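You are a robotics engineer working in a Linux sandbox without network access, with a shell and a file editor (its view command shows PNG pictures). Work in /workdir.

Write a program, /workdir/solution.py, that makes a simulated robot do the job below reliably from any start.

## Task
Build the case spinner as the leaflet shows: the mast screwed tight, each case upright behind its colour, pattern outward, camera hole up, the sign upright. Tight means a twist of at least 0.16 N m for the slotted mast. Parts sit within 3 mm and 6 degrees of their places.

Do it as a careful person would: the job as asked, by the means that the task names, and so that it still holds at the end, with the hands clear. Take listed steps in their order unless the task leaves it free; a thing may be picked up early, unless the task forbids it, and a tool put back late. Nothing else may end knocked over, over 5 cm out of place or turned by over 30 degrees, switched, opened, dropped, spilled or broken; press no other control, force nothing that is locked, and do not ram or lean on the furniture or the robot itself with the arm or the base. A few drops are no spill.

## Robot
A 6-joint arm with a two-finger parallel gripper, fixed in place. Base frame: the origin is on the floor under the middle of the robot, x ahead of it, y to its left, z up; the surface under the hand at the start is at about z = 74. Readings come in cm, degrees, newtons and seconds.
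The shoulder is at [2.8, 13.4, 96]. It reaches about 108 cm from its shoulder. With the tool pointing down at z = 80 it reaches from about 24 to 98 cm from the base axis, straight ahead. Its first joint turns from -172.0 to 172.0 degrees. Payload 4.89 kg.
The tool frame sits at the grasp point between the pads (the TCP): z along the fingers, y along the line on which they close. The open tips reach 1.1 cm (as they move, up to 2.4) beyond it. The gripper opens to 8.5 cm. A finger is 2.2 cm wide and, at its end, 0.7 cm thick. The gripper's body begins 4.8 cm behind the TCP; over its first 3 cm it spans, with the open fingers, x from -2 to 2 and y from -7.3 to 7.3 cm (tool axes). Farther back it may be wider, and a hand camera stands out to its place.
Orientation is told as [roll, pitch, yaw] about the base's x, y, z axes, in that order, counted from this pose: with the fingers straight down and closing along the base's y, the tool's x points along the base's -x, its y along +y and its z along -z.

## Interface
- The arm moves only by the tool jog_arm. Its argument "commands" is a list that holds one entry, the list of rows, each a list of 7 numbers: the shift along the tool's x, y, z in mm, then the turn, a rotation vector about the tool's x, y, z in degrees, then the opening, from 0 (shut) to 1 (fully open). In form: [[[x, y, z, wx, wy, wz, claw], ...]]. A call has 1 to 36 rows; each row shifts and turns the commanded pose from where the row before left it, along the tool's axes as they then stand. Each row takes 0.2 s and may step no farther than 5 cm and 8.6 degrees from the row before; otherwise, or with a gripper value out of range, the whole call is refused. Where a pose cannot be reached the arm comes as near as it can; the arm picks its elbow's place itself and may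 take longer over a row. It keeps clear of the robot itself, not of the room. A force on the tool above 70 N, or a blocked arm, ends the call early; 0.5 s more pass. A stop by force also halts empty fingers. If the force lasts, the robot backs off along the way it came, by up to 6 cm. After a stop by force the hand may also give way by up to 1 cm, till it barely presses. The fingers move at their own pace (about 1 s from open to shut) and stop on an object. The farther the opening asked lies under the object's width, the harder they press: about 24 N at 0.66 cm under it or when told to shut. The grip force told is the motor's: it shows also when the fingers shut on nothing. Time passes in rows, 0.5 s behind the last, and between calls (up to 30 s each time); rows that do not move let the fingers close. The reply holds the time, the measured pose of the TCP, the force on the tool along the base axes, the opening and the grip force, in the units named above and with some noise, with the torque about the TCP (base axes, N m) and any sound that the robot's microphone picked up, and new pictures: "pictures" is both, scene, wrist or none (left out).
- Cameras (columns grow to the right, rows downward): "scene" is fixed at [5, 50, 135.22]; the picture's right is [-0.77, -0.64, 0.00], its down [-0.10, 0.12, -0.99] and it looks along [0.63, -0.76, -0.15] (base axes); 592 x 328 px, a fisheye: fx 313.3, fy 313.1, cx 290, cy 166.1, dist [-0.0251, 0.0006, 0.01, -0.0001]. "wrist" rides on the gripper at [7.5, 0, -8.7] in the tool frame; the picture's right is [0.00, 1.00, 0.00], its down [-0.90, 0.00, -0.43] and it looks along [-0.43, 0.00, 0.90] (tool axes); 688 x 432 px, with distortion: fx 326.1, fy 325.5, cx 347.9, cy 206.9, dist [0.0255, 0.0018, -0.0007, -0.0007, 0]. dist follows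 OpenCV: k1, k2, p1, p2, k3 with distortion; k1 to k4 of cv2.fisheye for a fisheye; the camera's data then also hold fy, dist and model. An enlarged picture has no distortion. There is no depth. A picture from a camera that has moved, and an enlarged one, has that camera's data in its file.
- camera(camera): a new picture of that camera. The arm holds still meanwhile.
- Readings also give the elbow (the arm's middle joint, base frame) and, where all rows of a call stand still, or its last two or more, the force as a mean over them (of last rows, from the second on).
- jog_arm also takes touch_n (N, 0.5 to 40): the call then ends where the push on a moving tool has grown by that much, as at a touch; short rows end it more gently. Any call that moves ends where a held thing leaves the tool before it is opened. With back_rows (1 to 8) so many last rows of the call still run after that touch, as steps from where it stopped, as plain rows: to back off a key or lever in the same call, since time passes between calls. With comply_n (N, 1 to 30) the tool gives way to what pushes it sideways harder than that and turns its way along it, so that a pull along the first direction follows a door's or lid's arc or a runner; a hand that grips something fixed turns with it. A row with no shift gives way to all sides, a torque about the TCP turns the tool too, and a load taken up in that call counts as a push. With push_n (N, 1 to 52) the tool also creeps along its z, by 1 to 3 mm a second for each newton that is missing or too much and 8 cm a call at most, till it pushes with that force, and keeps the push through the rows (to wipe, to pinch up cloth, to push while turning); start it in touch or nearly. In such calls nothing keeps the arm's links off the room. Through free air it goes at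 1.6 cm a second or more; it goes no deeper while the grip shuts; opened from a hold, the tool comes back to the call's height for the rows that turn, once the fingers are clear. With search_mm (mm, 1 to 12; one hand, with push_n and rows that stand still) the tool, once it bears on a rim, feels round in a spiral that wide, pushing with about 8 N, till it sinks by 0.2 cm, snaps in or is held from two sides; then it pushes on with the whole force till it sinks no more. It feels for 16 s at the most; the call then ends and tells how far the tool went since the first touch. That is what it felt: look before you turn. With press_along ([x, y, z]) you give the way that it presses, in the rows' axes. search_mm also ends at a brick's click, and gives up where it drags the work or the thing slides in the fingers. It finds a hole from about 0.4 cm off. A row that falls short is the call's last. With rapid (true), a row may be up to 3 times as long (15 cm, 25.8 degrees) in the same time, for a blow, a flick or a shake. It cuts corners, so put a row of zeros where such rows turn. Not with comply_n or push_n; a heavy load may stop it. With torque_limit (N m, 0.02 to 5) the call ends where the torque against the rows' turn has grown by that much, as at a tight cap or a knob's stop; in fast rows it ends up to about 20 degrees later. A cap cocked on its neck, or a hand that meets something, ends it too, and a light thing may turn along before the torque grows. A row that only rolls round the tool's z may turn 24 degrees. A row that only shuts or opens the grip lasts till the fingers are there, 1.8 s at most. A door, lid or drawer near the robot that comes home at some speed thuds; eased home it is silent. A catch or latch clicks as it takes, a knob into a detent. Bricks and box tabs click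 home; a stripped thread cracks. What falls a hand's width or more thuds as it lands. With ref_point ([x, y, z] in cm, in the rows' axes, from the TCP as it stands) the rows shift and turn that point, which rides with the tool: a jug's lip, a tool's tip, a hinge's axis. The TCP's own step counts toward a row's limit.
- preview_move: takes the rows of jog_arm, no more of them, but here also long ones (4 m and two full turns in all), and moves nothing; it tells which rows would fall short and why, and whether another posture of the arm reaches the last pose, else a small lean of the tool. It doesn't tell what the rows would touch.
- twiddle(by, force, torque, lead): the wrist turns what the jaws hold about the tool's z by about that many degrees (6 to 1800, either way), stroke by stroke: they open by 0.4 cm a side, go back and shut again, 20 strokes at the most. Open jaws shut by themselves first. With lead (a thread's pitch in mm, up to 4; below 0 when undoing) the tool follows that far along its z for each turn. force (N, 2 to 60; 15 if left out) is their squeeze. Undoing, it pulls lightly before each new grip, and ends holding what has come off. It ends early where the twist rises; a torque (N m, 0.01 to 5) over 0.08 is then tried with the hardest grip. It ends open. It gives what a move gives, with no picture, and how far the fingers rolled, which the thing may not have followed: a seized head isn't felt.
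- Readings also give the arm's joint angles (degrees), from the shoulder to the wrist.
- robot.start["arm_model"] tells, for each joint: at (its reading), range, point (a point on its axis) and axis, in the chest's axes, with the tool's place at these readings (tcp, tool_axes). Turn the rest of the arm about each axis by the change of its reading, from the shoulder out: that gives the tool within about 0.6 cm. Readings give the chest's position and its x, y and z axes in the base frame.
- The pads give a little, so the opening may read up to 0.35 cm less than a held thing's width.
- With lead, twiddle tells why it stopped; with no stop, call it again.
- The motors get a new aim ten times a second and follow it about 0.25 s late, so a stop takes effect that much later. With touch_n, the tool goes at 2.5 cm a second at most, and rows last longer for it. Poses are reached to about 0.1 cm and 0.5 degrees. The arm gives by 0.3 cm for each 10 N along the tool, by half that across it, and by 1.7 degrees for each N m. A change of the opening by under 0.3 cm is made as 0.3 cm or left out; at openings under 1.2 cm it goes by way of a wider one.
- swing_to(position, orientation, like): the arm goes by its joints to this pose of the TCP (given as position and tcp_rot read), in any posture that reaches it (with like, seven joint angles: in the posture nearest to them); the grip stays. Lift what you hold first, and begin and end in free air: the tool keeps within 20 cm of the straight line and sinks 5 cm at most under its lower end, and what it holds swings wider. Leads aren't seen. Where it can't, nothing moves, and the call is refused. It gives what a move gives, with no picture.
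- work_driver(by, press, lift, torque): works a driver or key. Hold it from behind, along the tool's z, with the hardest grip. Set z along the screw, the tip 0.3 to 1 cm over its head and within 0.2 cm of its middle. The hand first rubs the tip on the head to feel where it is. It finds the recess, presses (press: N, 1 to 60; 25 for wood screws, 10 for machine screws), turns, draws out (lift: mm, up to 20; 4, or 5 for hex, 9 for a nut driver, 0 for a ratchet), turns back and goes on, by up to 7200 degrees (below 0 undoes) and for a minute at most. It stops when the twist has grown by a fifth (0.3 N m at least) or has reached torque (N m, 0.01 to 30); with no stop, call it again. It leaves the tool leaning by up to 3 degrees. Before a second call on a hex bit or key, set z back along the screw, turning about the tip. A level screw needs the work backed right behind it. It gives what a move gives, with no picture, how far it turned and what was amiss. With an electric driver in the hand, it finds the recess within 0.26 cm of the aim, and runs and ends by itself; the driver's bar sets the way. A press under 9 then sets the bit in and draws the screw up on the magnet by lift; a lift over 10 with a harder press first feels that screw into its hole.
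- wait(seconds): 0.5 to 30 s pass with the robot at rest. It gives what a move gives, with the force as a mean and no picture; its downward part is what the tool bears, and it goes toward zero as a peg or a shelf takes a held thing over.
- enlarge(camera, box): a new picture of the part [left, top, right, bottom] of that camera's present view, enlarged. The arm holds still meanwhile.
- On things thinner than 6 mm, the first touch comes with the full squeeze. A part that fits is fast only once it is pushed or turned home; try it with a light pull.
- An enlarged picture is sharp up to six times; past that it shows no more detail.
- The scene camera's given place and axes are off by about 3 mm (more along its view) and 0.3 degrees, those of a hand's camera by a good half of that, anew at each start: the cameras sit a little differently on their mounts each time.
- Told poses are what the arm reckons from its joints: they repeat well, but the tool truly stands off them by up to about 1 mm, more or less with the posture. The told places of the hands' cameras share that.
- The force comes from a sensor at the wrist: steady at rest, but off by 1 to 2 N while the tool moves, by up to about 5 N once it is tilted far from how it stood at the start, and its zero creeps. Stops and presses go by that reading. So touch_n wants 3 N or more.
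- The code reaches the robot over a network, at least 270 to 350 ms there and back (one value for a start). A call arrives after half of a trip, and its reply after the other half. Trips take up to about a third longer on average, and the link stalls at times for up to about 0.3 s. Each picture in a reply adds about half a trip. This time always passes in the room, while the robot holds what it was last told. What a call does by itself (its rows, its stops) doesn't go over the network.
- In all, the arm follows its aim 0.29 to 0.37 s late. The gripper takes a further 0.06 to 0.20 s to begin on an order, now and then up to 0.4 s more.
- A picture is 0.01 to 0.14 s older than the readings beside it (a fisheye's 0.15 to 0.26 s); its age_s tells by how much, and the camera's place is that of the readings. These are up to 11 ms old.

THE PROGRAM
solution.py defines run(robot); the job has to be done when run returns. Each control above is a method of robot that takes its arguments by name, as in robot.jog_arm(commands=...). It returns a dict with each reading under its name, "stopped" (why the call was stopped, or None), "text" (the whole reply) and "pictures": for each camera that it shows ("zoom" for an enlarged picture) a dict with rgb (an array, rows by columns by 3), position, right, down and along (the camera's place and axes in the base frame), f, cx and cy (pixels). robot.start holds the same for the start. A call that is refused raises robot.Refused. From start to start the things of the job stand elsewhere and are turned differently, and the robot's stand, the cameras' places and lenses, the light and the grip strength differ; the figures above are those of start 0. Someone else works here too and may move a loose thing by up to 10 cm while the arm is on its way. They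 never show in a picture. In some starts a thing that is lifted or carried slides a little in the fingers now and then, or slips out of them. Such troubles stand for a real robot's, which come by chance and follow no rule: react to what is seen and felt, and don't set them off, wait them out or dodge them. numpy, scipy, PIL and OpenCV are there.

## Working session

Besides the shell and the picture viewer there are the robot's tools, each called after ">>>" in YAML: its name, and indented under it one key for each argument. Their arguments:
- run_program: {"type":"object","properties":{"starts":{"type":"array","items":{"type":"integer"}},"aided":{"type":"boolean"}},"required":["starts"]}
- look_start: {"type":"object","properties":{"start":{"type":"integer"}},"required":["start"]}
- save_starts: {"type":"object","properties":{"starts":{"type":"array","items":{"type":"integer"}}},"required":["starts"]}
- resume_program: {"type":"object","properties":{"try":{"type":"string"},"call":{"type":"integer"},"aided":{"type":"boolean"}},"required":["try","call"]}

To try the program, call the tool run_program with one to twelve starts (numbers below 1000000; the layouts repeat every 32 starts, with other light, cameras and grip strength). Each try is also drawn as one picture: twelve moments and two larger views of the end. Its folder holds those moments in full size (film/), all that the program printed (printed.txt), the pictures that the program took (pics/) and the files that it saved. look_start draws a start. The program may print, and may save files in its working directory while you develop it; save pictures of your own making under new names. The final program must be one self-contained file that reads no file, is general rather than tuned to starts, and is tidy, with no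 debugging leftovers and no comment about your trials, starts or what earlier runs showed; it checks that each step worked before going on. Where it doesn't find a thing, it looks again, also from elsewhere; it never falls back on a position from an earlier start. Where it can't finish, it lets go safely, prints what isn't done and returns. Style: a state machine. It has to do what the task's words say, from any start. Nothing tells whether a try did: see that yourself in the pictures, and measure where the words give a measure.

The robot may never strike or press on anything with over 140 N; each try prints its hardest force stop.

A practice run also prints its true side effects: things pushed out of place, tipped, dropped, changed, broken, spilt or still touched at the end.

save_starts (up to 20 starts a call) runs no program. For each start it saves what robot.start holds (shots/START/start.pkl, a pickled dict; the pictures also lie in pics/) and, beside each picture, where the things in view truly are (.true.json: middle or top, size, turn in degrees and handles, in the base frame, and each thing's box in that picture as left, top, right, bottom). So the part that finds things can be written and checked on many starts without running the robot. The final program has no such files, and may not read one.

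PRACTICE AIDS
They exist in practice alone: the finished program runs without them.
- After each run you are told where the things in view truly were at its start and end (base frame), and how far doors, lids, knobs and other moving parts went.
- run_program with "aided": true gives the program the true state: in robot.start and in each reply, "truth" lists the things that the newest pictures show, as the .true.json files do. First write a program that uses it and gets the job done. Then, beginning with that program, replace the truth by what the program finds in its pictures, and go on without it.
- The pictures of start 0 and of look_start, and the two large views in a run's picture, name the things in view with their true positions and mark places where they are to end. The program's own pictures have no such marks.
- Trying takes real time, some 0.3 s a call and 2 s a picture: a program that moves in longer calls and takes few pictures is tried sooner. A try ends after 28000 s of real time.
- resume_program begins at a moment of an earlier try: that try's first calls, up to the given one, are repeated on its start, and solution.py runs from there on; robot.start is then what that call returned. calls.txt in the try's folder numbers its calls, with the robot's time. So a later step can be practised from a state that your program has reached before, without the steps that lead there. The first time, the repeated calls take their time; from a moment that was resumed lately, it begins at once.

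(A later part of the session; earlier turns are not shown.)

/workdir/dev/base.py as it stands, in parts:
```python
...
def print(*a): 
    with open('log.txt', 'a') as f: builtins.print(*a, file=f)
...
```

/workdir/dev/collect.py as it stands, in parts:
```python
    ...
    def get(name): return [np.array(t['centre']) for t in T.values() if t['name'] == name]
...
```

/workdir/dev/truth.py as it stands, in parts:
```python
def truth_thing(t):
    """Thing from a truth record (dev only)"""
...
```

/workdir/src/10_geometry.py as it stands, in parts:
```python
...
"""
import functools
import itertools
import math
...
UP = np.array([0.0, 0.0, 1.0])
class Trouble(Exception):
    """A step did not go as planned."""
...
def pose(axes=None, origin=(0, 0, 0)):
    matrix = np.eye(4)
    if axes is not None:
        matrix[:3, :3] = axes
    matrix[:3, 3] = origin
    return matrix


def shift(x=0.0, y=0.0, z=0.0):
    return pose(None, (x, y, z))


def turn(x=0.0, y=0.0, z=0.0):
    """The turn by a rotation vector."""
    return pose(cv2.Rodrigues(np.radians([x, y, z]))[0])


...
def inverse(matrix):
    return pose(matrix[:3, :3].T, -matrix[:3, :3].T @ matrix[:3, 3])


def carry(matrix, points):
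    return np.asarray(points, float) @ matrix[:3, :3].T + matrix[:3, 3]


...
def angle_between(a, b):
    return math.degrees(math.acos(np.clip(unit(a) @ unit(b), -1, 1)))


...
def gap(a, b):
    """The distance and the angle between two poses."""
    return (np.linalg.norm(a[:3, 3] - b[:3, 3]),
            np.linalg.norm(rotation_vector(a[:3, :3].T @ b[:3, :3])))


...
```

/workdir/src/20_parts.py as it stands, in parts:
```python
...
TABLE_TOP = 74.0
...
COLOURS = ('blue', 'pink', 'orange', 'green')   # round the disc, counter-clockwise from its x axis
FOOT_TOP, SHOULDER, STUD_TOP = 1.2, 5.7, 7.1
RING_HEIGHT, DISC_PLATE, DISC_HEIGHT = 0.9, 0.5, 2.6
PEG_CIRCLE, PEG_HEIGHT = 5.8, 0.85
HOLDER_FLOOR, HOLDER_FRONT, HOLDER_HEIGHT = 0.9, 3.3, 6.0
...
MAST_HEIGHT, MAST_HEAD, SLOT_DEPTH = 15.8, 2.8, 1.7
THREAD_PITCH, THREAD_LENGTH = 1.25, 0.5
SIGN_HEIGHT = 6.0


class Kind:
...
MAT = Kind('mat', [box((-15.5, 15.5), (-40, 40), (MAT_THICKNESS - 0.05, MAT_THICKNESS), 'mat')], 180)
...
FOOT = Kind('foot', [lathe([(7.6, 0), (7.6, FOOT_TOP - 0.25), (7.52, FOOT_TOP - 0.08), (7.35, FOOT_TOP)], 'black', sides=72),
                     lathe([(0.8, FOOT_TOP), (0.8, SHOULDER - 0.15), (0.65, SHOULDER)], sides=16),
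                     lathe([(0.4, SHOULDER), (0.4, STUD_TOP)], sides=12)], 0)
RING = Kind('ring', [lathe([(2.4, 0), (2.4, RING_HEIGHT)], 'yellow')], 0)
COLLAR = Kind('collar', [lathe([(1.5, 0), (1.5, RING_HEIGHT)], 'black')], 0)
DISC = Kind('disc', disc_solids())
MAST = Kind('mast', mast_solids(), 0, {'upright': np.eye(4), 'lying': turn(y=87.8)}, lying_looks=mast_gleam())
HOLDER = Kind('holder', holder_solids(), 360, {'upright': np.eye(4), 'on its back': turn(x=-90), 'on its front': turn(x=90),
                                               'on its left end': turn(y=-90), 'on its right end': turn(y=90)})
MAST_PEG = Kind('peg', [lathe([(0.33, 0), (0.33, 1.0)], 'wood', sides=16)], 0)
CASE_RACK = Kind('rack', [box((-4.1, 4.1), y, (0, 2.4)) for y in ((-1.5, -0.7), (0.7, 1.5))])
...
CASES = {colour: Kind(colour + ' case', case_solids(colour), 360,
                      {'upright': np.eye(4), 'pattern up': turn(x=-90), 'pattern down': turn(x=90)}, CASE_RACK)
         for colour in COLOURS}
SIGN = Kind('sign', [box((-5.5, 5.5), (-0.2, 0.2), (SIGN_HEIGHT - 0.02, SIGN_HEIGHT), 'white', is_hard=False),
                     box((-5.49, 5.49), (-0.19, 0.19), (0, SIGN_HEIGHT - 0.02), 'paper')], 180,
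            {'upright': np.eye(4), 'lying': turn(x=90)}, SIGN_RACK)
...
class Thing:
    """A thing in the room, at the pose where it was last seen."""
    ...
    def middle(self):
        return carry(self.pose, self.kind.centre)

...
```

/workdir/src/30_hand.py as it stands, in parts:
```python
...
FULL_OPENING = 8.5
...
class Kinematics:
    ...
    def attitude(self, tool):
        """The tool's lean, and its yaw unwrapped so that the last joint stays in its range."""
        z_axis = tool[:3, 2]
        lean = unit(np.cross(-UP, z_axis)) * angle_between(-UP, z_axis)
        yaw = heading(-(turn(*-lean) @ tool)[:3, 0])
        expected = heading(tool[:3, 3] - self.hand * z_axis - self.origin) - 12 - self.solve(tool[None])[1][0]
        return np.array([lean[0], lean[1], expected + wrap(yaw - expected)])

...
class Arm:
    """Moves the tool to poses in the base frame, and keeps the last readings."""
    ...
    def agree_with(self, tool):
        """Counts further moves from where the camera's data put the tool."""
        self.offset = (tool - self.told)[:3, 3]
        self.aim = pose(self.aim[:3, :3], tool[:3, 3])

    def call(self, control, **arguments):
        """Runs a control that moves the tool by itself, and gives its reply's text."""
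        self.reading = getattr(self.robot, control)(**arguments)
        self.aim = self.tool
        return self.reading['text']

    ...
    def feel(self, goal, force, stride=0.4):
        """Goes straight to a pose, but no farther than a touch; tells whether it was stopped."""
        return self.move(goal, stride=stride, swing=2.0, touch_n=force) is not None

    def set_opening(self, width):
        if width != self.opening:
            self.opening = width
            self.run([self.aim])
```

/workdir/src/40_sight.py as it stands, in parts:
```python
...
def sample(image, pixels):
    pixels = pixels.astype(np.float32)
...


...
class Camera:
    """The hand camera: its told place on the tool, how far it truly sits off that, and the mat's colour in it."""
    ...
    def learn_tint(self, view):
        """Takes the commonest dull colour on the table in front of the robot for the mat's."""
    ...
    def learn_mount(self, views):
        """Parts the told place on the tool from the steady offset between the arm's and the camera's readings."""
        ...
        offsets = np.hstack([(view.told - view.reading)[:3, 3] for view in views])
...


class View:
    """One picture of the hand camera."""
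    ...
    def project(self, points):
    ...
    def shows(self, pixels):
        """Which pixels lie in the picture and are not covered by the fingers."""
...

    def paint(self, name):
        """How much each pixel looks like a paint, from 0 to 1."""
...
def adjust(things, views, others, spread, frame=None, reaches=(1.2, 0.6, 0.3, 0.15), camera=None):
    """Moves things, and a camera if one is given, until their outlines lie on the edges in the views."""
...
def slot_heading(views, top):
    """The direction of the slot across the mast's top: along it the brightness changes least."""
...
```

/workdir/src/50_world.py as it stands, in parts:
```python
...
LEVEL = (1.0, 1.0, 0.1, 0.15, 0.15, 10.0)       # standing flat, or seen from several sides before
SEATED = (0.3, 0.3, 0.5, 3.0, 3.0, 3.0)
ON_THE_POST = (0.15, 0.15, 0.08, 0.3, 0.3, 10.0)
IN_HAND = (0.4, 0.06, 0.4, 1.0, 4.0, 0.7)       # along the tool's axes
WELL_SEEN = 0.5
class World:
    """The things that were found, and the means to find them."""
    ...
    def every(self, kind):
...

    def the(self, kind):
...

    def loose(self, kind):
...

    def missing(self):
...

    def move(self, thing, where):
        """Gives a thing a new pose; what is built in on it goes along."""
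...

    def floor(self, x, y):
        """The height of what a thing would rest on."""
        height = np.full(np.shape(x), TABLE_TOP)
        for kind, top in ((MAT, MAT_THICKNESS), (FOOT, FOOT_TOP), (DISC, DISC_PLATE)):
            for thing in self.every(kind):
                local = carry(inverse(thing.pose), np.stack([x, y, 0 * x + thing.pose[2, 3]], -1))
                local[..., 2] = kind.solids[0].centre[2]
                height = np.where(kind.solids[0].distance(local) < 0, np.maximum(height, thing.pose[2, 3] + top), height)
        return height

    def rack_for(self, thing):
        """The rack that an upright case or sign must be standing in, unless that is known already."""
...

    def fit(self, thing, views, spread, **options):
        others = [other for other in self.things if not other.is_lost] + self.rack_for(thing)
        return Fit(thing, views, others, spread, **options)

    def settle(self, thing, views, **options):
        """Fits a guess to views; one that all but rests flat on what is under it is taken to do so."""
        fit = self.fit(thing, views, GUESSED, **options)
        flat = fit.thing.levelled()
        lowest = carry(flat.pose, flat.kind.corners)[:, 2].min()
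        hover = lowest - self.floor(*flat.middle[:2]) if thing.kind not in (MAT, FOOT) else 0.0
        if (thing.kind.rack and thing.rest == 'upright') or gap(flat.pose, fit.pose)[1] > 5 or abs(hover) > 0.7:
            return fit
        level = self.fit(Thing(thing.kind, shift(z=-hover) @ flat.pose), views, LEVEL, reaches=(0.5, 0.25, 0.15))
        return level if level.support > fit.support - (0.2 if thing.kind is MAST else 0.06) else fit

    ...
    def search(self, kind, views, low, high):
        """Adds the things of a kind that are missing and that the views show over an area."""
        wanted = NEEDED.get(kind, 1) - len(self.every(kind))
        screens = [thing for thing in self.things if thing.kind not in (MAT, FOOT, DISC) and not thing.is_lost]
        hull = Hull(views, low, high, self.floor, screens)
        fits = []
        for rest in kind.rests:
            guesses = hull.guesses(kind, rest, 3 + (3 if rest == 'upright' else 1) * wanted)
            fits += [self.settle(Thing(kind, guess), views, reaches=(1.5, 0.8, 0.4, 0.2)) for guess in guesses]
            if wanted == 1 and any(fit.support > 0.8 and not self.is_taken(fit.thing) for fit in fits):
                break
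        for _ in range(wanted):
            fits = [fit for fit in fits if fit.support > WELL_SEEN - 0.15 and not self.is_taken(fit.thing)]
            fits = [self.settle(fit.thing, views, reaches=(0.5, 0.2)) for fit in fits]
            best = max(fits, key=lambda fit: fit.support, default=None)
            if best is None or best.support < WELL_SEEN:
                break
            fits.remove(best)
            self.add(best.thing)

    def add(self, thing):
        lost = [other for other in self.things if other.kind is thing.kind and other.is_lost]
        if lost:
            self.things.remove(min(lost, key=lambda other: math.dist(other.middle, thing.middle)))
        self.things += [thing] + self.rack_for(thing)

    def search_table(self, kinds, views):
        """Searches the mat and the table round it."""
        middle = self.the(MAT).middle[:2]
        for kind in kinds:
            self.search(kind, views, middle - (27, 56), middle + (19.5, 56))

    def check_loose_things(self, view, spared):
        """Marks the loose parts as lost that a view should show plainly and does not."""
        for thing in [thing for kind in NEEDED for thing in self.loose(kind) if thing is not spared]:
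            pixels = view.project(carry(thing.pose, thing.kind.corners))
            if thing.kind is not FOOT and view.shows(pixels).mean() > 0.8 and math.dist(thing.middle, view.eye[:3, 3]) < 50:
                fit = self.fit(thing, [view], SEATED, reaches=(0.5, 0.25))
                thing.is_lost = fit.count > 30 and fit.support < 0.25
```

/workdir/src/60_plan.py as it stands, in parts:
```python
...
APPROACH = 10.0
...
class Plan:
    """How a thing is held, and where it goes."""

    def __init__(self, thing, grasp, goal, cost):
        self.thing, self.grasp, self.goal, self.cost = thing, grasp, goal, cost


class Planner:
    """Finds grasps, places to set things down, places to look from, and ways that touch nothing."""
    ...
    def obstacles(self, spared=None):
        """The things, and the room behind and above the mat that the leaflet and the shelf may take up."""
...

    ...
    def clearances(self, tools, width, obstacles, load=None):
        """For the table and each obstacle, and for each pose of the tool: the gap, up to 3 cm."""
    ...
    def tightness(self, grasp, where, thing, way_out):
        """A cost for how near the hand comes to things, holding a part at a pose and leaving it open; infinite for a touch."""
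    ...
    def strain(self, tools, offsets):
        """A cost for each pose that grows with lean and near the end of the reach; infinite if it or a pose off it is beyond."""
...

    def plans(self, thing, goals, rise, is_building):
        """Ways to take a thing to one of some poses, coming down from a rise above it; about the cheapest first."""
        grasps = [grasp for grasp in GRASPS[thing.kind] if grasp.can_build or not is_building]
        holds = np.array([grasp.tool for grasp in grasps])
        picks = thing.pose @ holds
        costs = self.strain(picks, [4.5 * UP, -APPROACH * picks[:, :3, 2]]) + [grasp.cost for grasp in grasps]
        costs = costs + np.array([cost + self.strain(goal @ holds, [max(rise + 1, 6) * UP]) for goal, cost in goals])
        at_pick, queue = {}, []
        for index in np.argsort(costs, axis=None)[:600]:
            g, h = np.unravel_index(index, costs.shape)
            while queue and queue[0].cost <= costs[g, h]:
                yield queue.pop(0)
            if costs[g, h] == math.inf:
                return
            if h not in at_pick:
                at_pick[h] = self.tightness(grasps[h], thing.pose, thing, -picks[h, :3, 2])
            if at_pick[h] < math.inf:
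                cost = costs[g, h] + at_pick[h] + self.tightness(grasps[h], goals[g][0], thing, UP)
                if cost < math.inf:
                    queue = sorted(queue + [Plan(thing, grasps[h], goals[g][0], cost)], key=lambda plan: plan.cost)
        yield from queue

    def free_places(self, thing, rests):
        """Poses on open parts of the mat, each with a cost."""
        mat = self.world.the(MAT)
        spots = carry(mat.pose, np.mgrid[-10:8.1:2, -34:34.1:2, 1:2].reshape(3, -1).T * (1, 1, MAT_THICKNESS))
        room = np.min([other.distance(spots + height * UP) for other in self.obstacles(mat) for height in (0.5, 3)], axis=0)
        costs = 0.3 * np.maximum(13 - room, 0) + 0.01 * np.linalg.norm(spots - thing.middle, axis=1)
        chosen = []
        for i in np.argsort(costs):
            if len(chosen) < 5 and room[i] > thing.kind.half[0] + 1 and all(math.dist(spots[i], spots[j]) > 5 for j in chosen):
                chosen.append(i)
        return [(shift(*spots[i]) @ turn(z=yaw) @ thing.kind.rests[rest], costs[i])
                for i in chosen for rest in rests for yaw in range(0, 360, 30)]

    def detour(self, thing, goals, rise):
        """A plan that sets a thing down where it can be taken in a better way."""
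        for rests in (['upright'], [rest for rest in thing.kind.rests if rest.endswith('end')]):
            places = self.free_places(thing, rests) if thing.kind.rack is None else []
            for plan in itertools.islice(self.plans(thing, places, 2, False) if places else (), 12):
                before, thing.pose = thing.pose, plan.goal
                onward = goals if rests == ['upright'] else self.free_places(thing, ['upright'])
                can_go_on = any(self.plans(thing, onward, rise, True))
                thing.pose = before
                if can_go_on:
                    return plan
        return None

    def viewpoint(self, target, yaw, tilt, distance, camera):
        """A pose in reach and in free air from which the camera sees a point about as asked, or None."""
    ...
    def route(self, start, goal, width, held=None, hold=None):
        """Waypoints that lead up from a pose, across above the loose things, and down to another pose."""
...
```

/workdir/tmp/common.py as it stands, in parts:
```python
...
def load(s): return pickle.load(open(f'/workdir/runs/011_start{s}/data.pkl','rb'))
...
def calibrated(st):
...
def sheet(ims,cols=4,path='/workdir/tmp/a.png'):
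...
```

View /workdir/tmp/a.png

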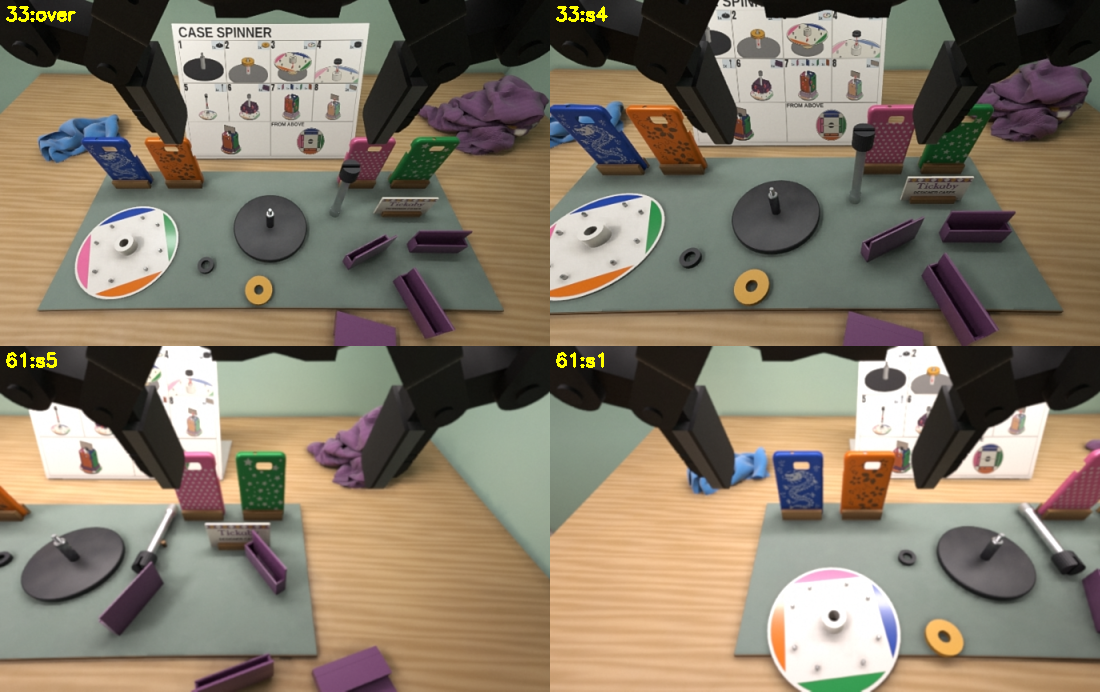

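```bash
cd /workdir && cat > tmp/t9.py <<'E'
exec(open('/workdir/tmp/common.py').read())
ims=[]
for st in (33,45,61):
    D,cam,V,G,R=calibrated(st)
    for t in G:
        if t.kind in CASES.values():
            f=Fit(t,[V[n] for n in V if n[0] in 'sk'],G+R,GUESSED)
            z,x=np.mgrid[15.5:-0.5:-0.04,-5:5:0.04]
            v=V['s1' if t.middle[1]>G[0].middle[1]-0 and t.kind.name[0] in 'bo' else 's5']
            im=sample(v.rgb,v.project(carry(f.pose,np.stack([x,0*x-0.58,z],-1))))
            im=np.clip(im,0,255).astype(np.uint8)[...,::-1].copy()
            for a in range(-4,5): cv2.line(im,(int((a+5)/.04),0),(int((a+5)/.04),10),(0,0,255),1)
            for a in range(0,16): cv2.line(im,(0,int((15.5-a)/.04)),(10,int((15.5-a)/.04)),(0,0,255),1)
            ims.append(im)
sheet(ims[:12],6)
E
OMP_NUM_THREADS=1 python tmp/t9.py
```

```text
(no output)
```

View /workdir/tmp/a.png

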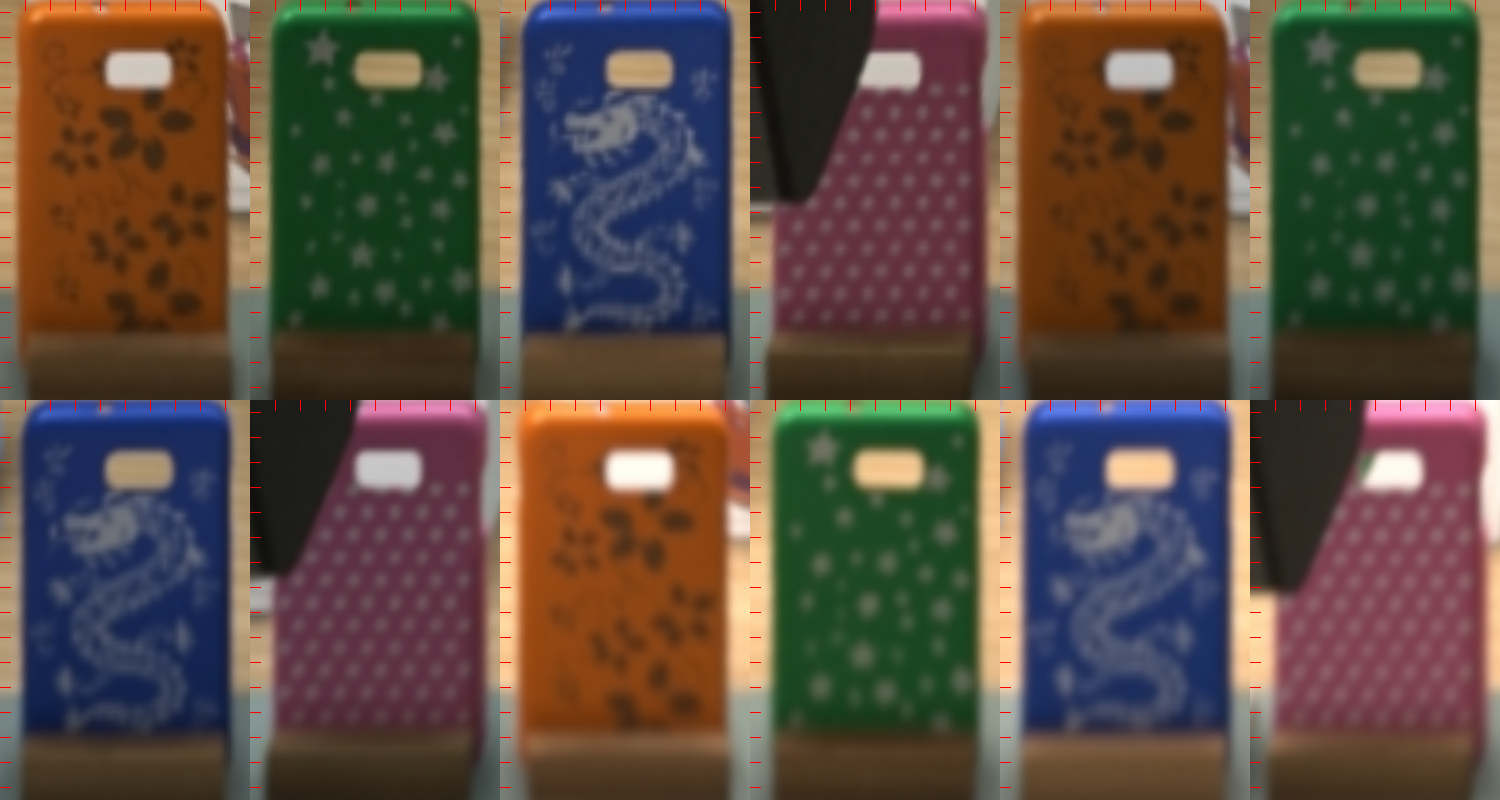

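```bash
cd /workdir && grep -h -i -A3 "twiddle\|rolled\|twist" runs/00[4-9]*/printed.txt runs/00[4-9]*/log.txt 2>/dev/null | cut -c1-700 | head -30; grep -h twiddle runs/00*/calls.txt | head; ls runs/007_start4 runs/007_start4/pics | head -30
```

```text
tw 162.5 [64.47, 16.56, 96.41] [0.8, -0.4, -149.4] F [-0.2, 0.1, -0.3] T [-0.02, -0.02, 0.01] w 4.85 0.0 ['mean force: [0.03, 0.18, -0.28]', 'stops so far: 1, the hardest at 70 N', 'fingers rolled: 1050.0', 'strokes: 7']
[{'name': 'slotted mast', 'centre': [64.5, 16.5, 88.6], 'size': [3.2, 3.2, 15.8], 'yaw': -59.0, 'tilt': 0, 'foot_top_z': [80.7, 96.5]}] [{'name': 'spinner foot', 'centre': [64.5, 16.5, 78.4], 'size': [15.2, 15.2, 7.1], 'yaw': -90.0, 'tilt': 0, 'foot_top_z': [74.8, 81.9]}] [{'name': 'spinner disc', 'centre': [64.5, 16.5, 77.3], 'size': [19.0, 19.0, 2.6], 'yaw': -71.0, 'tilt': 0, 'foot_top_z': [76.0, 78.6]}]
tw 212.7 [64.43, 16.56, 96.34] [-0.6, -0.5, -0.9] F [-0.6, 0.3, 0.0] T [-0.04, -0.08, 0.03] w 4.85 0.0 ['mean force: [-0.6, 0.36, 0.12]', 'stops so far: 1, the hardest at 70 N', 'fingers rolled: 380.0', 'strokes: 5', 'stopped: the twist at the wrist rose to the torque asked for']
[{'name': 'slotted mast', 'centre': [64.5, 16.5, 88.4], 'size': [3.2, 3.2, 15.8], 'yaw': -82.0, 'tilt': 0, 'foot_top_z': [80.5, 96.3]}] [{'name': 'spinner foot', 'centre': [64.5, 16.5, 78.4], 'size': [15.2, 15.2, 7.1], 'yaw': -90.0, 'tilt': 0, 'foot_top_z': [74.8, 81.9]}] [{'name': 'spinner disc', 'centre': [64.5, 16.5, 77.3], 'size': [19.0, 19.0, 2.6], 'yaw': -71.0, 'tilt': 0, 'foot_top_z': [76.0, 78.6]}]
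tw 227.8 [64.44, 16.56, 96.36] [-0.3, -0.3, -3.9] F [-0.3, 0.6, 0.1] T [-0.07, -0.04, 0.02] w 4.85 0.0 ['mean force: [-0.17, 0.69, 0.09]', 'stops so far: 1, the hardest at 70 N', 'fingers rolled: 0.0', 'strokes: 2', 'stopped: the twist at the wrist rose to the torque asked for']
[{'name': 'slotted mast', 'centre': [64.5, 16.5, 88.4], 'size': [3.2, 3.2, 15.8], 'yaw': -86.0, 'tilt': 0, 'foot_top_z': [80.5, 96.3]}] [{'name': 'spinner foot', 'centre': [64.5, 16.5, 78.4], 'size': [15.2, 15.2, 7.1], 'yaw': -90.0, 'tilt': 0, 'foot_top_z': [74.8, 81.9]}] [{'name': 'spinner disc', 'centre': [64.5, 16.5, 77.3], 'size': [19.0, 19.0, 2.6], 'yaw': -71.0, 'tilt': 0, 'foot_top_z': [76.0, 78.6]}]
66 162.5 s twiddle
70 212.7 s twiddle
74 227.8 s twiddle
runs/007_start4:
calls.txt
film
film.png
pics
printed.txt
solution.py

runs/007_start4/pics:
000_scene.json
000_scene.png
000_wrist.json
000_wrist.png
007_wrist.json
007_wrist.png
012_wrist.json
012_wrist.png
017_wrist.json
017_wrist.png
018_wrist.json
018_wrist.png
028_wrist.json
028_wrist.png
034_wrist.json
034_wrist.png
039_wrist.json
039_wrist.png
040_wrist.json
040_wrist.png
051_wrist.json
```

```bash
cd /workdir && python - <<'E'
import re
def sub(path, old, new, count=1):
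    s=open(path).read()
    assert s.count(old)>=1, (path, old)
    open(path,'w').write(s.replace(old,new,count))
sub('src/10_geometry.py','import functools\n','import enum\nimport functools\n')
sub('src/20_parts.py',"SIGN_HEIGHT = 6.0\n","SIGN_HEIGHT = 6.0\nCAMERA_HOLE = np.mgrid[0.9:1.6:4j, -0.5:-0.5:1j, 12.5:12.9:3j].reshape(3, -1).T   # the half that lies off a case's middle\n")
sub('src/50_world.py',"""            fits.remove(best)
            self.add(best.thing)
""","""            fits.remove(best)
            self.add(self.right_way_round(best.thing, views) if kind.rack is CASE_RACK else best.thing)

    def right_way_round(self, case, views):
        \"\"\"Of the poses of a case that have the same outline, the one with the camera hole where it is seen.\"\"\"
        def cover(thing):
            pixels = [(view, view.project(carry(thing.pose, CAMERA_HOLE))) for view in views]
            paints = [sample(view.paint(thing.kind.solids[0].paint), at[None])[0][view.shows(at)] for view, at in pixels]
            return np.hstack([1.0, *paints]).mean()

        middle = shift(*case.kind.centre)
        flips = [Thing(case.kind, case.pose @ middle @ flip @ inverse(middle))
                 for flip in (turn(), turn(z=180), turn(x=180), turn(y=180))]
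        return self.settle(min((flip for flip in flips if flip.pose[2, 2] > -0.5), key=cover), views, reaches=(0.5, 0.2)).thing
""")
sub('src/50_world.py',"""    def settle(self, thing""","""    def follow(self, thing, views, spread, **options):
        \"\"\"Brings a thing's pose up to date; tells whether the views show it near where it was.\"\"\"
        fit = self.fit(thing, views, spread, **options)
        if fit.support >= WELL_SEEN:
            self.move(thing, fit.pose)
        return fit.support >= WELL_SEEN

    def settle(self, thing""")
E
cat > src/70_job.py <<'E'


# --------------------------------------------------------------------------
# The job
# --------------------------------------------------------------------------

TWIST = 0.25            # N m, with a margin over the 0.16 that count as tight
MOST_SETBACKS = 25
# Views of the table as (point seen, from the mat's middle; yaw; tilt; distance):
SURVEY_VIEWS = (((-6, 28), 0, 30, 42), ((-4, 26), -90, 10, 42), ((-2, -4), -90, 10, 42), ((-6, -8), 0, 30, 42),
                ((-6, -34), 0, 30, 42), ((-4, -20), 90, 10, 42), ((0, -40), 90, 20, 42))
FOOT_VIEWS = (((0, 0), 130, 12, 30), ((0, 0), 45, 25, 30), ((0, 0), -45, 25, 40), ((0, 0), -130, 12, 30))


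class Step:
    """A part's place on the part of an earlier step, and how far above that place it is lined up."""

    def __init__(self, name, kind, base, place, rise, turns=(0,)):
        self.name, self.kind, self.base, self.place, self.rise, self.turns = name, kind, base, place, rise, turns
        self.part = None

    def seats(self):
        return [self.base.part.pose @ self.place @ turn(z=angle) for angle in self.turns]

    def miss(self, where):
        """How far a part at a pose is from its place, and at what angle."""
        if len(self.turns) > 2:
            seat = self.seats()[0]
            return math.dist(seat[:3, 3], where[:3, 3]), angle_between(seat[:3, 2], where[:3, 2])
        return min((gap(seat, where) for seat in self.seats()), key=lambda miss: miss[1])


def leaflet_stages():
    """The leaflet's pictures in their order; the steps within one may come in any order."""
    def on_post(kind, height):
        return Step(f'the {kind.name} on the post', kind, foot, shift(z=height), STUD_TOP + 1.0 - height, range(0, 360, 30))

    foot = Step('the foot on the mat', FOOT, None, None, 0)
    ring, disc = on_post(RING, FOOT_TOP), on_post(DISC, FOOT_TOP + RING_HEIGHT)
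    collar, mast = on_post(COLLAR, FOOT_TOP + RING_HEIGHT + DISC_HEIGHT), on_post(MAST, SHOULDER)
    holders = [Step(f'the holder behind {colour}', HOLDER, disc,
                    turn(z=90 * side) @ shift(PEG_CIRCLE, 0, DISC_PLATE) @ turn(z=90), PEG_HEIGHT + 1.2)
               for side, colour in enumerate(COLOURS)]
    cases = [Step(f'the {colour} case in its holder', CASES[colour], holder, shift(z=HOLDER_FLOOR),
                  HOLDER_HEIGHT - HOLDER_FLOOR + 0.8) for colour, holder in zip(COLOURS, holders)]
    sign = Step('the sign in the slot', SIGN, mast, shift(z=MAST_HEIGHT - SLOT_DEPTH), SLOT_DEPTH + 1.0, (0, 180))
    return [[foot], [ring], [disc], [collar], [mast], holders, cases, [sign]]


class State(enum.Enum):
    """Each state's value names the method of Job that does its work and gives the next state."""
    SURVEY = 'survey'
    CHOOSE = 'choose'
    SEARCH = 'search'
    REACH = 'reach'
    TAKE = 'take'
    CARRY = 'carry'
    SEAT = 'seat'
    SET_DOWN = 'set_down'
    TIGHTEN = 'tighten'
    CHECK = 'check'
    REVIEW = 'review'
    RECOVER = 'recover'
    GIVE_UP = 'give_up'
    END = 'end'


class Job:
    """The state machine."""

    def __init__(self, robot):
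        self.robot, self.arm, self.world = robot, Arm(robot), World()
        self.planner = Planner(self.world, self.arm.kinematics)
        self.camera = Camera(robot.start['pictures']['wrist'], self.arm.told)
        self.stages = leaflet_stages()
        self.steps = [step for stage in self.stages for step in stage]
        self.step = None        # the step at hand; none while a part is only moved aside
        self.plan = None
        self.hold = None        # the pose of the part in the hand, in the tool frame
        self.is_surveyed = False
        self.setbacks = 0

    def run(self):
        state = State.SURVEY
        while state is not State.END:
            try:
                state = getattr(self, state.value)()
            except (Trouble, self.robot.Refused) as trouble:
                print(f'Trouble in state {state.name}: {trouble}')
                self.setbacks += 1
                if state is State.GIVE_UP:
                    state = State.END
                else:
                    state = State.RECOVER if self.setbacks < MOST_SETBACKS else State.GIVE_UP

    # Means that the states share

    def go(self, *waypoints, **options):
        why = self.arm.move(*waypoints, **options)
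        if self.hold is not None:
            self.plan.thing.pose = self.arm.tool @ self.hold
        if why:
            raise Trouble(f'the arm was stopped: {why}')

    def travel(self, goal):
        if self.hold is None:
            self.go(*self.planner.route(self.arm.aim, goal, self.arm.opening))
        else:
            self.go(*self.planner.route(self.arm.aim, goal, self.plan.grasp.width, self.plan.thing, self.hold), stride=2.5, swing=6.0)

    def look(self):
        view = View(self.robot.camera(camera='wrist')['pictures']['wrist'], self.camera, self.arm.told, self.arm.width)
        self.arm.agree_with(view.tool)
        return view

    def look_from(self, sights):
        """Views for each (point, yaw, tilt, distance) that the arm can look along."""
        views = []
        for sight in sights:
            tool = self.planner.viewpoint(*sight, self.camera)
            if tool is not None:
                self.travel(tool)
                self.arm.set_opening(FULL_OPENING)
                views.append(self.look())
        if not views:
            raise Trouble('there is no place to look from')
        return views

    def look_round(self, point, distance=28):
        side = 1 if self.arm.kinematics.attitude(self.arm.aim)[2] > 0 else -1
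        return self.look_from([(point, side * yaw, 28, distance) for yaw in (55, -55)])

    def look_over_mat(self, sights):
        middle = self.world.the(MAT).middle
        return self.look_from([(middle + (*spot, 1.2), *angles) for spot, *angles in sights])

    def is_holding(self):
        return self.hold is not None and self.arm.width > 0.5 * self.plan.grasp.width

    def let_go(self):
        """Stops pressing, opens the fingers and lifts them off the part."""
        self.plan.thing.pose = self.arm.tool @ self.hold
        self.hold = None
        self.arm.set_opening(max(self.arm.opening, self.plan.grasp.opening))
        self.go(shift(z=2) @ self.arm.aim, stride=1.0)
        self.go(shift(z=APPROACH - 2) @ self.arm.aim, stride=2.5)

    # The states

    def survey(self):
        """Finds the mat, learns the camera's errors from the foot and the disc, and finds the parts."""
        for x, y in ((66, 11), (66, -15), (66, 37), (55, 11), (78, 11)):
            if not self.world.every(MAT):
                views = self.look_from([(np.array([x, y, TABLE_TOP]), 0, 24, 55)])
                self.camera.learn_tint(views[0])
                self.world.search(MAT, views, (45, -50), (100, 70))
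        wide, near = self.look_over_mat(SURVEY_VIEWS), self.look_over_mat(FOOT_VIEWS)
        self.camera.learn_mount(wide + near)
        self.world.search_table([FOOT, DISC], wide)
        adjust([self.world.the(FOOT), self.world.the(DISC)], wide + near, self.world.things, LEVEL, camera=self.camera)
        self.world.follow(self.world.the(MAT), wide, LEVEL)
        self.world.search_table(self.world.missing(), wide)
        self.world.find_peg(wide + near)
        self.steps[0].part = self.world.the(FOOT)
        self.is_surveyed = True
        return State.CHOOSE

    def choose(self):
        """Plans the easiest of the steps that are due, or else a move that makes one of them possible."""
        due = next((due for stage in self.stages for due in [[step for step in stage if step.part is None]] if due), None)
        if due is None:
            return State.REVIEW
        if self.world.missing():
            return State.SEARCH
        pairs = [(step, thing) for step in due for thing in self.world.loose(step.kind)]
        options = [(plan, step) for step, thing in pairs
                   for plan in itertools.islice(self.planner.plans(thing, step.seats(), step.rise), 1)]
        if options:
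            self.plan, self.step = min(options, key=lambda option: option[0].cost)
            return State.REACH
        for step, thing in pairs:
            self.plan, self.step = self.planner.detour(thing, step.seats(), step.rise), None
            if self.plan:
                return State.REACH
        raise Trouble(f'there is no way to put {due[0].name}')

    def search(self):
        """Looks for lost parts round where they were, and then all over the table."""
        for thing in [thing for thing in self.world.things if thing.is_lost]:
            spot = np.array([*thing.middle[:2], TABLE_TOP + 2])
            views = self.look_from([(spot, yaw, tilt, 40) for yaw, tilt in ((-80, 20), (0, 30), (80, 20))])
            self.world.search(thing.kind, views, spot[:2] - 18, spot[:2] + 18)
        if self.world.missing():
            self.world.search_table(self.world.missing(), self.look_over_mat(SURVEY_VIEWS))
        if self.world.missing():
            raise Trouble(f'the {self.world.missing()[0].name} cannot be found')
        return State.CHOOSE

    def reach(self):
        """Brings the hand over the part, and makes sure that it lies as it was planned."""
        thing, grasp = self.plan.thing, self.plan.grasp
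        planned = thing.pose
        hover = planned @ grasp.tool @ shift(z=-APPROACH)
        yaw = self.arm.kinematics.attitude(hover)[2]
        views = self.look_from([(thing.middle, yaw - math.copysign(70, yaw), 28, 28)])
        if self.planner.clearances([hover], FULL_OPENING, self.planner.obstacles()).min() < 1.5:
            self.arm.set_opening(grasp.opening)
        self.travel(hover)
        views.append(self.look())
        fit = self.world.settle(thing, views)
        if fit.support < WELL_SEEN or self.world.fit(fit.thing, views[-1:], SEATED, spared=thing, reaches=(0.2,)).support < 0.3:
            thing.is_lost = True
            return State.SEARCH
        thing.pose = fit.pose
        self.world.check_loose_things(views[-1], thing)
        if np.linalg.norm(carry(planned, thing.kind.corners) - carry(thing.pose, thing.kind.corners), axis=1).max() > 0.7:
            return State.CHOOSE
        return State.TAKE

    def take(self):
        thing, grasp = self.plan.thing, self.plan.grasp
        tool = thing.pose @ grasp.tool
        self.arm.set_opening(grasp.opening)
        self.go(tool @ shift(z=-APPROACH), tool @ shift(z=-7), stride=2.0)
        if self.arm.feel(tool, 6):
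            raise Trouble(f'the fingers met something on their way to the {thing.kind.name}')
        self.arm.set_opening(0.0)
        if not 0.5 * grasp.width < self.arm.width or abs(self.arm.width - grasp.width) > 0.45:
            self.arm.set_opening(grasp.opening)
            raise Trouble(f'the fingers did not shut on the {thing.kind.name}')
        self.hold = inverse(grasp.tool)
        self.go(shift(z=4.5) @ self.arm.aim, stride=0.8)
        return State.CARRY

    def carry(self):
        self.travel(shift(z=self.plan.rise) @ self.plan.goal @ inverse(self.hold))
        if not self.is_holding():
            raise Trouble(f'the {self.plan.thing.kind.name} slipped out of the fingers')
        return State.SEAT if self.step else State.SET_DOWN

    def line_up(self):
        """Measures the part in the hand and its place in one picture, and moves it right above that."""
        thing, base = self.plan.thing, self.step.base.part
        for _ in range(4):
            view = self.look()
            thing.pose = view.tool @ self.hold
            if self.world.follow(thing, [view], IN_HAND, frame=view.tool, reaches=(0.6, 0.3, 0.15, 0.1)):
                self.hold = inverse(view.tool) @ thing.pose
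            before = base.pose
            if thing.kind is not DISC and not self.world.follow_built(base, [view]):
                raise Trouble(f'the {base.kind.name} is not where it was')
            self.plan.goal = base.pose @ inverse(before) @ self.plan.goal
            wanted = shift(z=self.plan.rise) @ self.plan.goal
            distance, angle = gap(thing.pose, wanted)
            if distance < 0.04 and angle < 0.8:
                return
            if angle < 0.8:
                wanted[:3, :3] = thing.pose[:3, :3]
            self.go(wanted @ inverse(thing.pose) @ self.arm.aim, stride=1.0, swing=3.0)

    def seat(self):
        """Lowers the part into its place till it bears on something, and checks that this is the seat."""
        thing = self.plan.thing
        for _ in range(3):
            self.line_up()
            above = self.arm.aim
            self.arm.feel(shift(z=-self.plan.rise - 0.35) @ above, 6, stride=0.2)
            if not self.is_holding():
                raise Trouble(f'the {thing.kind.name} slipped out of the fingers')
            height = (self.arm.tool @ self.hold)[2, 3] - self.plan.goal[2, 3]
            if thing.kind is MAST and height < THREAD_LENGTH + 0.25:
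                return State.TIGHTEN
            if height < 0.2:
                self.let_go()
                return State.CHECK
            self.go(above, stride=1.0)
        raise Trouble(f'{self.step.name} does not go home')

    def set_down(self):
        self.arm.feel(shift(z=-self.plan.rise - 0.6) @ self.arm.aim, 4, stride=0.2)
        self.let_go()
        return State.CHOOSE

    def tighten(self):
        """Turns the mast down its thread until the twist has risen to what is asked."""
        mast = self.plan.thing
        for _ in range(4):
            self.arm.call('twiddle', by=1800, force=20, torque=TWIST, lead=THREAD_PITCH)
            self.arm.opening = self.arm.width
            if self.arm.reading['stopped']:
                break
        why = self.arm.reading['stopped']
        self.let_go()
        mast.pose = self.plan.goal
        if 'rose to the torque' not in str(why):
            raise Trouble(f'the mast did not get tight: {why}')
        return State.CHECK

    def check(self):
        """Looks from two sides whether the part sits in its place."""
        thing, base = self.plan.thing, self.step.base.part
        views = self.look_round(carry(thing.pose, (0, 0, 1.5 * thing.kind.half[2])))
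        if thing.kind is not DISC:
            self.world.follow_built(base, views)
        if not self.world.follow(thing, views, SEATED):
            thing.is_lost = True
            raise Trouble(f'{self.step.name} cannot be seen')
        distance, angle = self.step.miss(thing.pose)
        if distance > 0.22 or angle > 4:
            raise Trouble(f'{self.step.name} is off by {distance:.2f} cm and {angle:.1f} degrees')
        if thing.kind is MAST:
            thing.pose = thing.pose @ turn(z=slot_heading(views, thing.pose @ shift(z=MAST_HEIGHT)))
        thing.base, self.step.part = base, thing
        print(f'Done: {self.step.name}')
        for view in views:
            self.world.check_loose_things(view, thing)
        return State.CHOOSE

    def review(self):
        print('The case spinner is built.')
        return State.END

    def recover(self):
        if not self.is_surveyed:
            return State.SURVEY
        return State.GIVE_UP

    def give_up(self):
        print('Not done:', ', '.join(step.name for step in self.steps if step.part is None))
        return State.END


def run(robot):
    Job(robot).run()
E
python - <<'E'
def sub(path, old, new, count=1):
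    path='/workdir/'+path
    s=open(path).read()
    assert s.count(old)>=1, (path, old)
    open(path,'w').write(s.replace(old,new,count))
sub('src/50_world.py',"""    def fit(self, thing, views, spread, **options):
        others = [other for other in self.things if not other.is_lost] + self.rack_for(thing)
""","""    def fit(self, thing, views, spread, spared=None, **options):
        others = [other for other in self.things if not other.is_lost and other is not spared] + self.rack_for(thing)
""")
sub('src/50_world.py',"""        level = self.fit(Thing(thing.kind, shift(z=-hover) @ flat.pose), views, LEVEL, reaches=(0.5, 0.25, 0.15))
""","""        level = self.fit(Thing(thing.kind, shift(z=-hover) @ flat.pose), views, LEVEL, thing, reaches=(0.5, 0.25, 0.15))
""")
sub('src/50_world.py',"""        hover = lowest - self.floor(*flat.middle[:2]) if thing.kind not in (MAT, FOOT) else 0.0
""","""        hover = lowest - self.floor(*flat.middle[:2], thing) if thing.kind not in (MAT, FOOT) else 0.0
""")
sub('src/50_world.py',"""    def floor(self, x, y):""","""    def floor(self, x, y, spared=None):""")
sub('src/50_world.py',"""            for thing in self.every(kind):
                local = carry(inverse(thing.pose), np.stack([x, y, 0 * x""","""            for thing in [thing for thing in self.every(kind) if thing is not spared]:
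                local = carry(inverse(thing.pose), np.stack([x, y, 0 * x""")
sub('src/50_world.py',"""    def settle(self, thing""","""    def follow_built(self, thing, views):
        \"\"\"Brings the foot or a part that is built in up to date, with the disc that carries it.\"\"\"
        if thing.kind is HOLDER:
            self.follow(thing.base, views, ON_THE_POST)
        if thing.kind is FOOT and any(disc.base for disc in self.every(DISC)):
            return self.follow(self.the(DISC), views, ON_THE_POST)
        return self.follow(thing, views, {FOOT: LEVEL, DISC: ON_THE_POST}.get(thing.kind, BUILT_IN), reaches=(0.8, 0.4, 0.2, 0.12))

    def settle(self, thing""")
sub('src/50_world.py',"""ON_THE_POST =""","""BUILT_IN = (0.15, 0.15, 0.05, 0.5, 0.5, 1.5)
ON_THE_POST =""")
sub('src/50_world.py',"""    def check_loose_things(""","""    def find_peg(self, views):
        \"\"\"Adds the peg that the mast stands on or has fallen from.\"\"\"
        for mast in self.every(MAST):
            if mast.rest == 'upright':
                self.things.append(Thing(MAST_PEG, mast.pose))
            else:
                self.search(MAST_PEG, views, mast.middle[:2] - 9, mast.middle[:2] + 9)

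    def check_loose_things(""")
sub('src/60_plan.py','''    """How a thing is held, and where it goes."""

    def __init__(self, thing, grasp, goal, cost):
        self.thing, self.grasp, self.goal, self.cost = thing, grasp, goal, cost''','''    """How a thing is held, where it goes, and from how far above it is lowered there."""

    def __init__(self, thing, grasp, goal, rise, cost):
        self.thing, self.grasp, self.goal, self.rise, self.cost = thing, grasp, goal, rise, cost''')
sub('src/60_plan.py','''    def plans(self, thing, goals, rise, is_building):''','''    def plans(self, thing, goals, rise, is_building=True):''')
sub('src/60_plan.py','''        costs = costs + np.array([cost + self.strain(goal @ holds, [max(rise + 1, 6) * UP]) for goal, cost in goals])''','''        costs = costs + np.array([self.strain(goal @ holds, [max(rise + 1, 6) * UP]) for goal in goals])''')
sub('src/60_plan.py','''self.tightness(grasps[h], goals[g][0], thing, UP)''','''self.tightness(grasps[h], goals[g], thing, UP)''')
sub('src/60_plan.py','''Plan(thing, grasps[h], goals[g][0], cost)''','''Plan(thing, grasps[h], goals[g], rise, cost)''')
sub('src/60_plan.py','''        """Poses on open parts of the mat, each with a cost."""''','''        """Poses on the most open parts of the mat."""''')
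sub('src/60_plan.py','''        return [(shift(*spots[i]) @ turn(z=yaw) @ thing.kind.rests[rest], costs[i])
                for i in chosen for rest in rests for yaw in range(0, 360, 30)]''','''        return [shift(*spots[i]) @ turn(z=yaw) @ thing.kind.rests[rest] for i in chosen for rest in rests for yaw in range(0, 360, 30)]''')
sub('src/60_plan.py','''any(self.plans(thing, onward, rise, True))''','''any(self.plans(thing, onward, rise))''')
E
cat > tmp/p1.py <<'E'
exec(open('/workdir/tmp/common.py').read())
import json
class R:
    class Refused(Exception): pass
def layout(n,flip):
    st=pickle.load(open(f'/workdir/shots/{n}/start.pkl','rb'))
    T={}
    for c in ('wrist','scene'):
        for t in json.load(open(f'/workdir/shots/{n}/pics/000_{c}.true.json'))['things']: T[(t['name'],tuple(t['centre']))]=t
    r=R(); r.start=st; job=Job(r); W=job.world
    for t in T.values():
        th=truth_thing(t)
        if th is None and t['name']=='case holder':
            Rm=turn(z=t['yaw'])@turn(x=t['tilt']*(1 if flip else -1)); th=Thing(HOLDER,shift(*t['centre'])@Rm@shift(*-HOLDER.centre))
        if th is None and t['name']=='slotted mast':
            Rm=turn(z=t.get('yaw',0)+180*flip)@turn(y=87.8); th=Thing(MAST,shift(*t['centre'])@Rm@shift(*-MAST.centre))
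        if th: W.add(th)
    if not W.every(FOOT): W.add(Thing(FOOT,shift(*W.the(MAT).middle[:2],74.8)))
    if not W.every(MAT): W.add(Thing(MAT,shift(*W.the(FOOT).middle[:2],74)))
    W.add(Thing(MAST_PEG,W.the(FOOT).pose@shift(3.5,-14)))
    return job
if __name__=='__main__':
  for a in sys.argv[1:]:
    n=int(a.rstrip('f')); job=layout(n,a.endswith('f')); W=job.world; P=job.planner; t0=time.process_time(); out=[]
    if W.missing(): out.append('missing '+','.join(k.name for k in W.missing()))
    W.missing=lambda:[]
    job.steps[0].part=W.the(FOOT); aim=job.arm.aim
    for i in range(25):
        try: s=job.choose()
        except Trouble as e:
            out.append('!!'+str(e))
            due=next(d for st in job.stages for d in [[x for x in st if x.part is None]] if d)
            for x in due:
                if not W.loose(x.kind): W.add(Thing(x.kind,np.eye(4)))
                th=W.loose(x.kind)[0]; th.pose=x.seats()[0]; th.base=x.base.part; x.part=th
            continue
        if s is not State.REACH: break
        p=job.plan; g=p.grasp; th=p.thing; tag=''
        hover=th.pose@g.tool@shift(z=-APPROACH)
        try:
            if len(P.route(aim,hover,g.opening))>3: tag+='r'
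            if len(P.route(shift(z=4.5)@th.pose@g.tool,shift(z=p.rise)@p.goal@g.tool,g.width,th,inverse(g.tool)))>3: tag+='c'
        except Trouble: tag+='!!route'
        lean=angle_between((p.goal@g.tool)[:3,2],-UP)
        out.append(f"{'' if job.step else '~'}{th.kind.name[:2]}{p.cost:.1f}{'/%d'%round(lean) if lean>3 else ''}{tag}")
        th.pose=p.goal; aim=shift(z=APPROACH)@p.goal@g.tool
        if job.step: th.base=job.step.base.part; job.step.part=th
    print(a,f'{time.process_time()-t0:.0f}s',' '.join(out),flush=True)
E
cd /workdir; export OMP_NUM_THREADS=1; (timeout 550 python tmp/p1.py $(seq 0 15) > tmp/o1.txt 2>&1 & timeout 550 python tmp/p1.py $(seq 16 31) > tmp/o2.txt 2>&1; wait); cat tmp/o1.txt tmp/o2.txt
```

```text
0 65s ri3.2 di0.1 co3.2 ma0.0 ho0.9/15 ho1.2/15 ho2.3/15 ho2.4/15 gr0.4 pi0.5 or0.7 bl1.0/10c si0.5
1 44s ri3.2 di0.0 co3.2 ma0.0 ho1.1/15 ho1.1/15 ho2.4/15 ~ho3.0/55 ho3.4/30 gr0.4 pi0.5 or0.7 bl0.9c si0.5
2 44s ri3.2 di0.1 co3.4 !!there is no way to put the mast on the post ho1.0/15 ho1.2/15 ho2.4/15 ~ho4.0/55 ho3.3/30 pi0.4 gr0.7c or0.7 bl1.1/10c si0.2
3 78s ri3.2 di0.1 co3.2 ~ma3.8/55 ma0.0 ho1.1/15 ho1.2/15 ho2.3/15 ho2.5/15 pi0.5 bl0.6 gr0.7 or0.7 si0.3
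4 66s ri3.3 di0.1 co3.4 ma0.0 ho1.0/15 ho1.0/15 ho2.5/15 ho2.5/15 gr0.4 pi0.5 bl0.7 or0.7 si0.5
5 68s ri3.2 di0.1 co3.3 ma0.0 ho1.2/15 ho1.3/15 ho2.4/15 ~ho3.0/55 ~ho2.0/45 ho2.3/15 bl0.6/10 or0.6c pi0.6 gr0.7 si0.5
6 59s ri3.2 di0.1 co3.3 ma0.0 ho1.0/15 ho1.3/15 ho2.3/15 ~ho3.6/55 ho3.7/30 gr0.4 pi0.6 bl0.7 or0.7 si0.4
Traceback (most recent call last):
  File "/workdir/tmp/p1.py", line 24, in <module>
    n=int(a.rstrip('f')); job=layout(n,a.endswith('f')); W=job.world; P=job.planner; t0=time.process_time(); out=[]
                              ~~~~~~^^^^^^^^^^^^^^^^^^^
  File "/workdir/tmp/p1.py", line 18, in layout
    if not W.every(FOOT): W.add(Thing(FOOT,shift(*W.the(MAT).middle[:2],74.8)))
                                                  ~~~~~^^^^^
  File "src", line 876, in the
Trouble: the mat is not in sight
Traceback (most recent call last):
  File "/workdir/tmp/p1.py", line 24, in <module>
    n=int(a.rstrip('f')); job=layout(n,a.endswith('f')); W=job.world; P=job.planner; t0=time.process_time(); out=[]
                              ~~~~~~^^^^^^^^^^^^^^^^^^^
  File "/workdir/tmp/p1.py", line 18, in layout
    if not W.every(FOOT): W.add(Thing(FOOT,shift(*W.the(MAT).middle[:2],74.8)))
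                                                  ~~~~~^^^^^
  File "src", line 876, in the
Trouble: the mat is not in sight
```

```bash
cd /workdir; export OMP_NUM_THREADS=1; python - <<'E'
s=open('tmp/p1.py').read()
s=s.replace("""    if not W.every(FOOT): W.add(Thing(FOOT,shift(*W.the(MAT).middle[:2],74.8)))
""","""    OFF={'pink':-20,'green':-32,'orange':20,'blue':32}
    c=[c for c in OFF if W.every(CASES[c])][0]; f=(W.the(CASES[c]).middle[:2]-(11.3,OFF[c])).round(1)
    if not W.every(FOOT): W.add(Thing(FOOT,shift(*f,74.8)))
    for c in OFF:
        if not W.every(CASES[c]): W.add(truth_thing(dict(name=c+' x case',centre=[f[0]+11.3,f[1]+OFF[c],82.3],yaw=-90,tilt=92)))
""")
open('tmp/p1.py','w').write(s)
E
python -m cProfile -s tottime tmp/p1.py 0 | head -25
```

```text
0 88s ri3.2 di0.1 co3.2 ma0.0 ho0.9/15 ho1.2/15 ho2.3/15 ho2.4/15 gr0.4 pi0.5 or0.7 bl1.0/10c si0.5
         24119706 function calls (24105124 primitive calls) in 90.429 seconds

   Ordered by: internal time

   ncalls  tottime  percall  cumtime  percall filename:lineno(function)
  2089540   39.325    0.000   39.325    0.000 {method 'reduce' of 'numpy.ufunc' objects}
    19915   14.625    0.001   86.892    0.004 src:1112(clearances)
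   521572    8.594    0.000    8.703    0.000 src:58(carry)
    19967    4.253    0.000    4.253    0.000 {built-in method numpy._core._multiarray_umath.c_einsum}
   224251    3.431    0.000    9.599    0.000 src:105(distance)
   521498    2.088    0.000    4.078    0.000 src:54(inverse)
    20647    1.543    0.000    6.138    0.000 src:357(solve)
   678044    1.208    0.000    1.651    0.000 _twodim_base_impl.py:176(eye)
   287142    1.192    0.000    2.901    0.000 _linalg.py:2623(norm)
    63181    1.015    0.000    3.357    0.000 numeric.py:1556(cross)
   678023    0.869    0.000    2.520    0.000 src:32(pose)
   448073    0.809    0.000    1.256    0.000 numeric.py:324(full)
   379366    0.798    0.000    1.239    0.000 numeric.py:1420(normalize_axis_tuple)
   135831    0.754    0.000    0.868    0.000 shape_base.py:380(stack)
     9899    0.630    0.000   86.376    0.009 src:1126(tightness)
   189683    0.588    0.000    2.097    0.000 numeric.py:1482(moveaxis)
    19967    0.570    0.000   11.411    0.001 src:1104(balls)
    29965    0.541    0.000    0.723    0.000 _index_tricks_impl.py:344(__getitem__)
    73411    0.342    0.000   11.804    0.000 src:271(distance)
```

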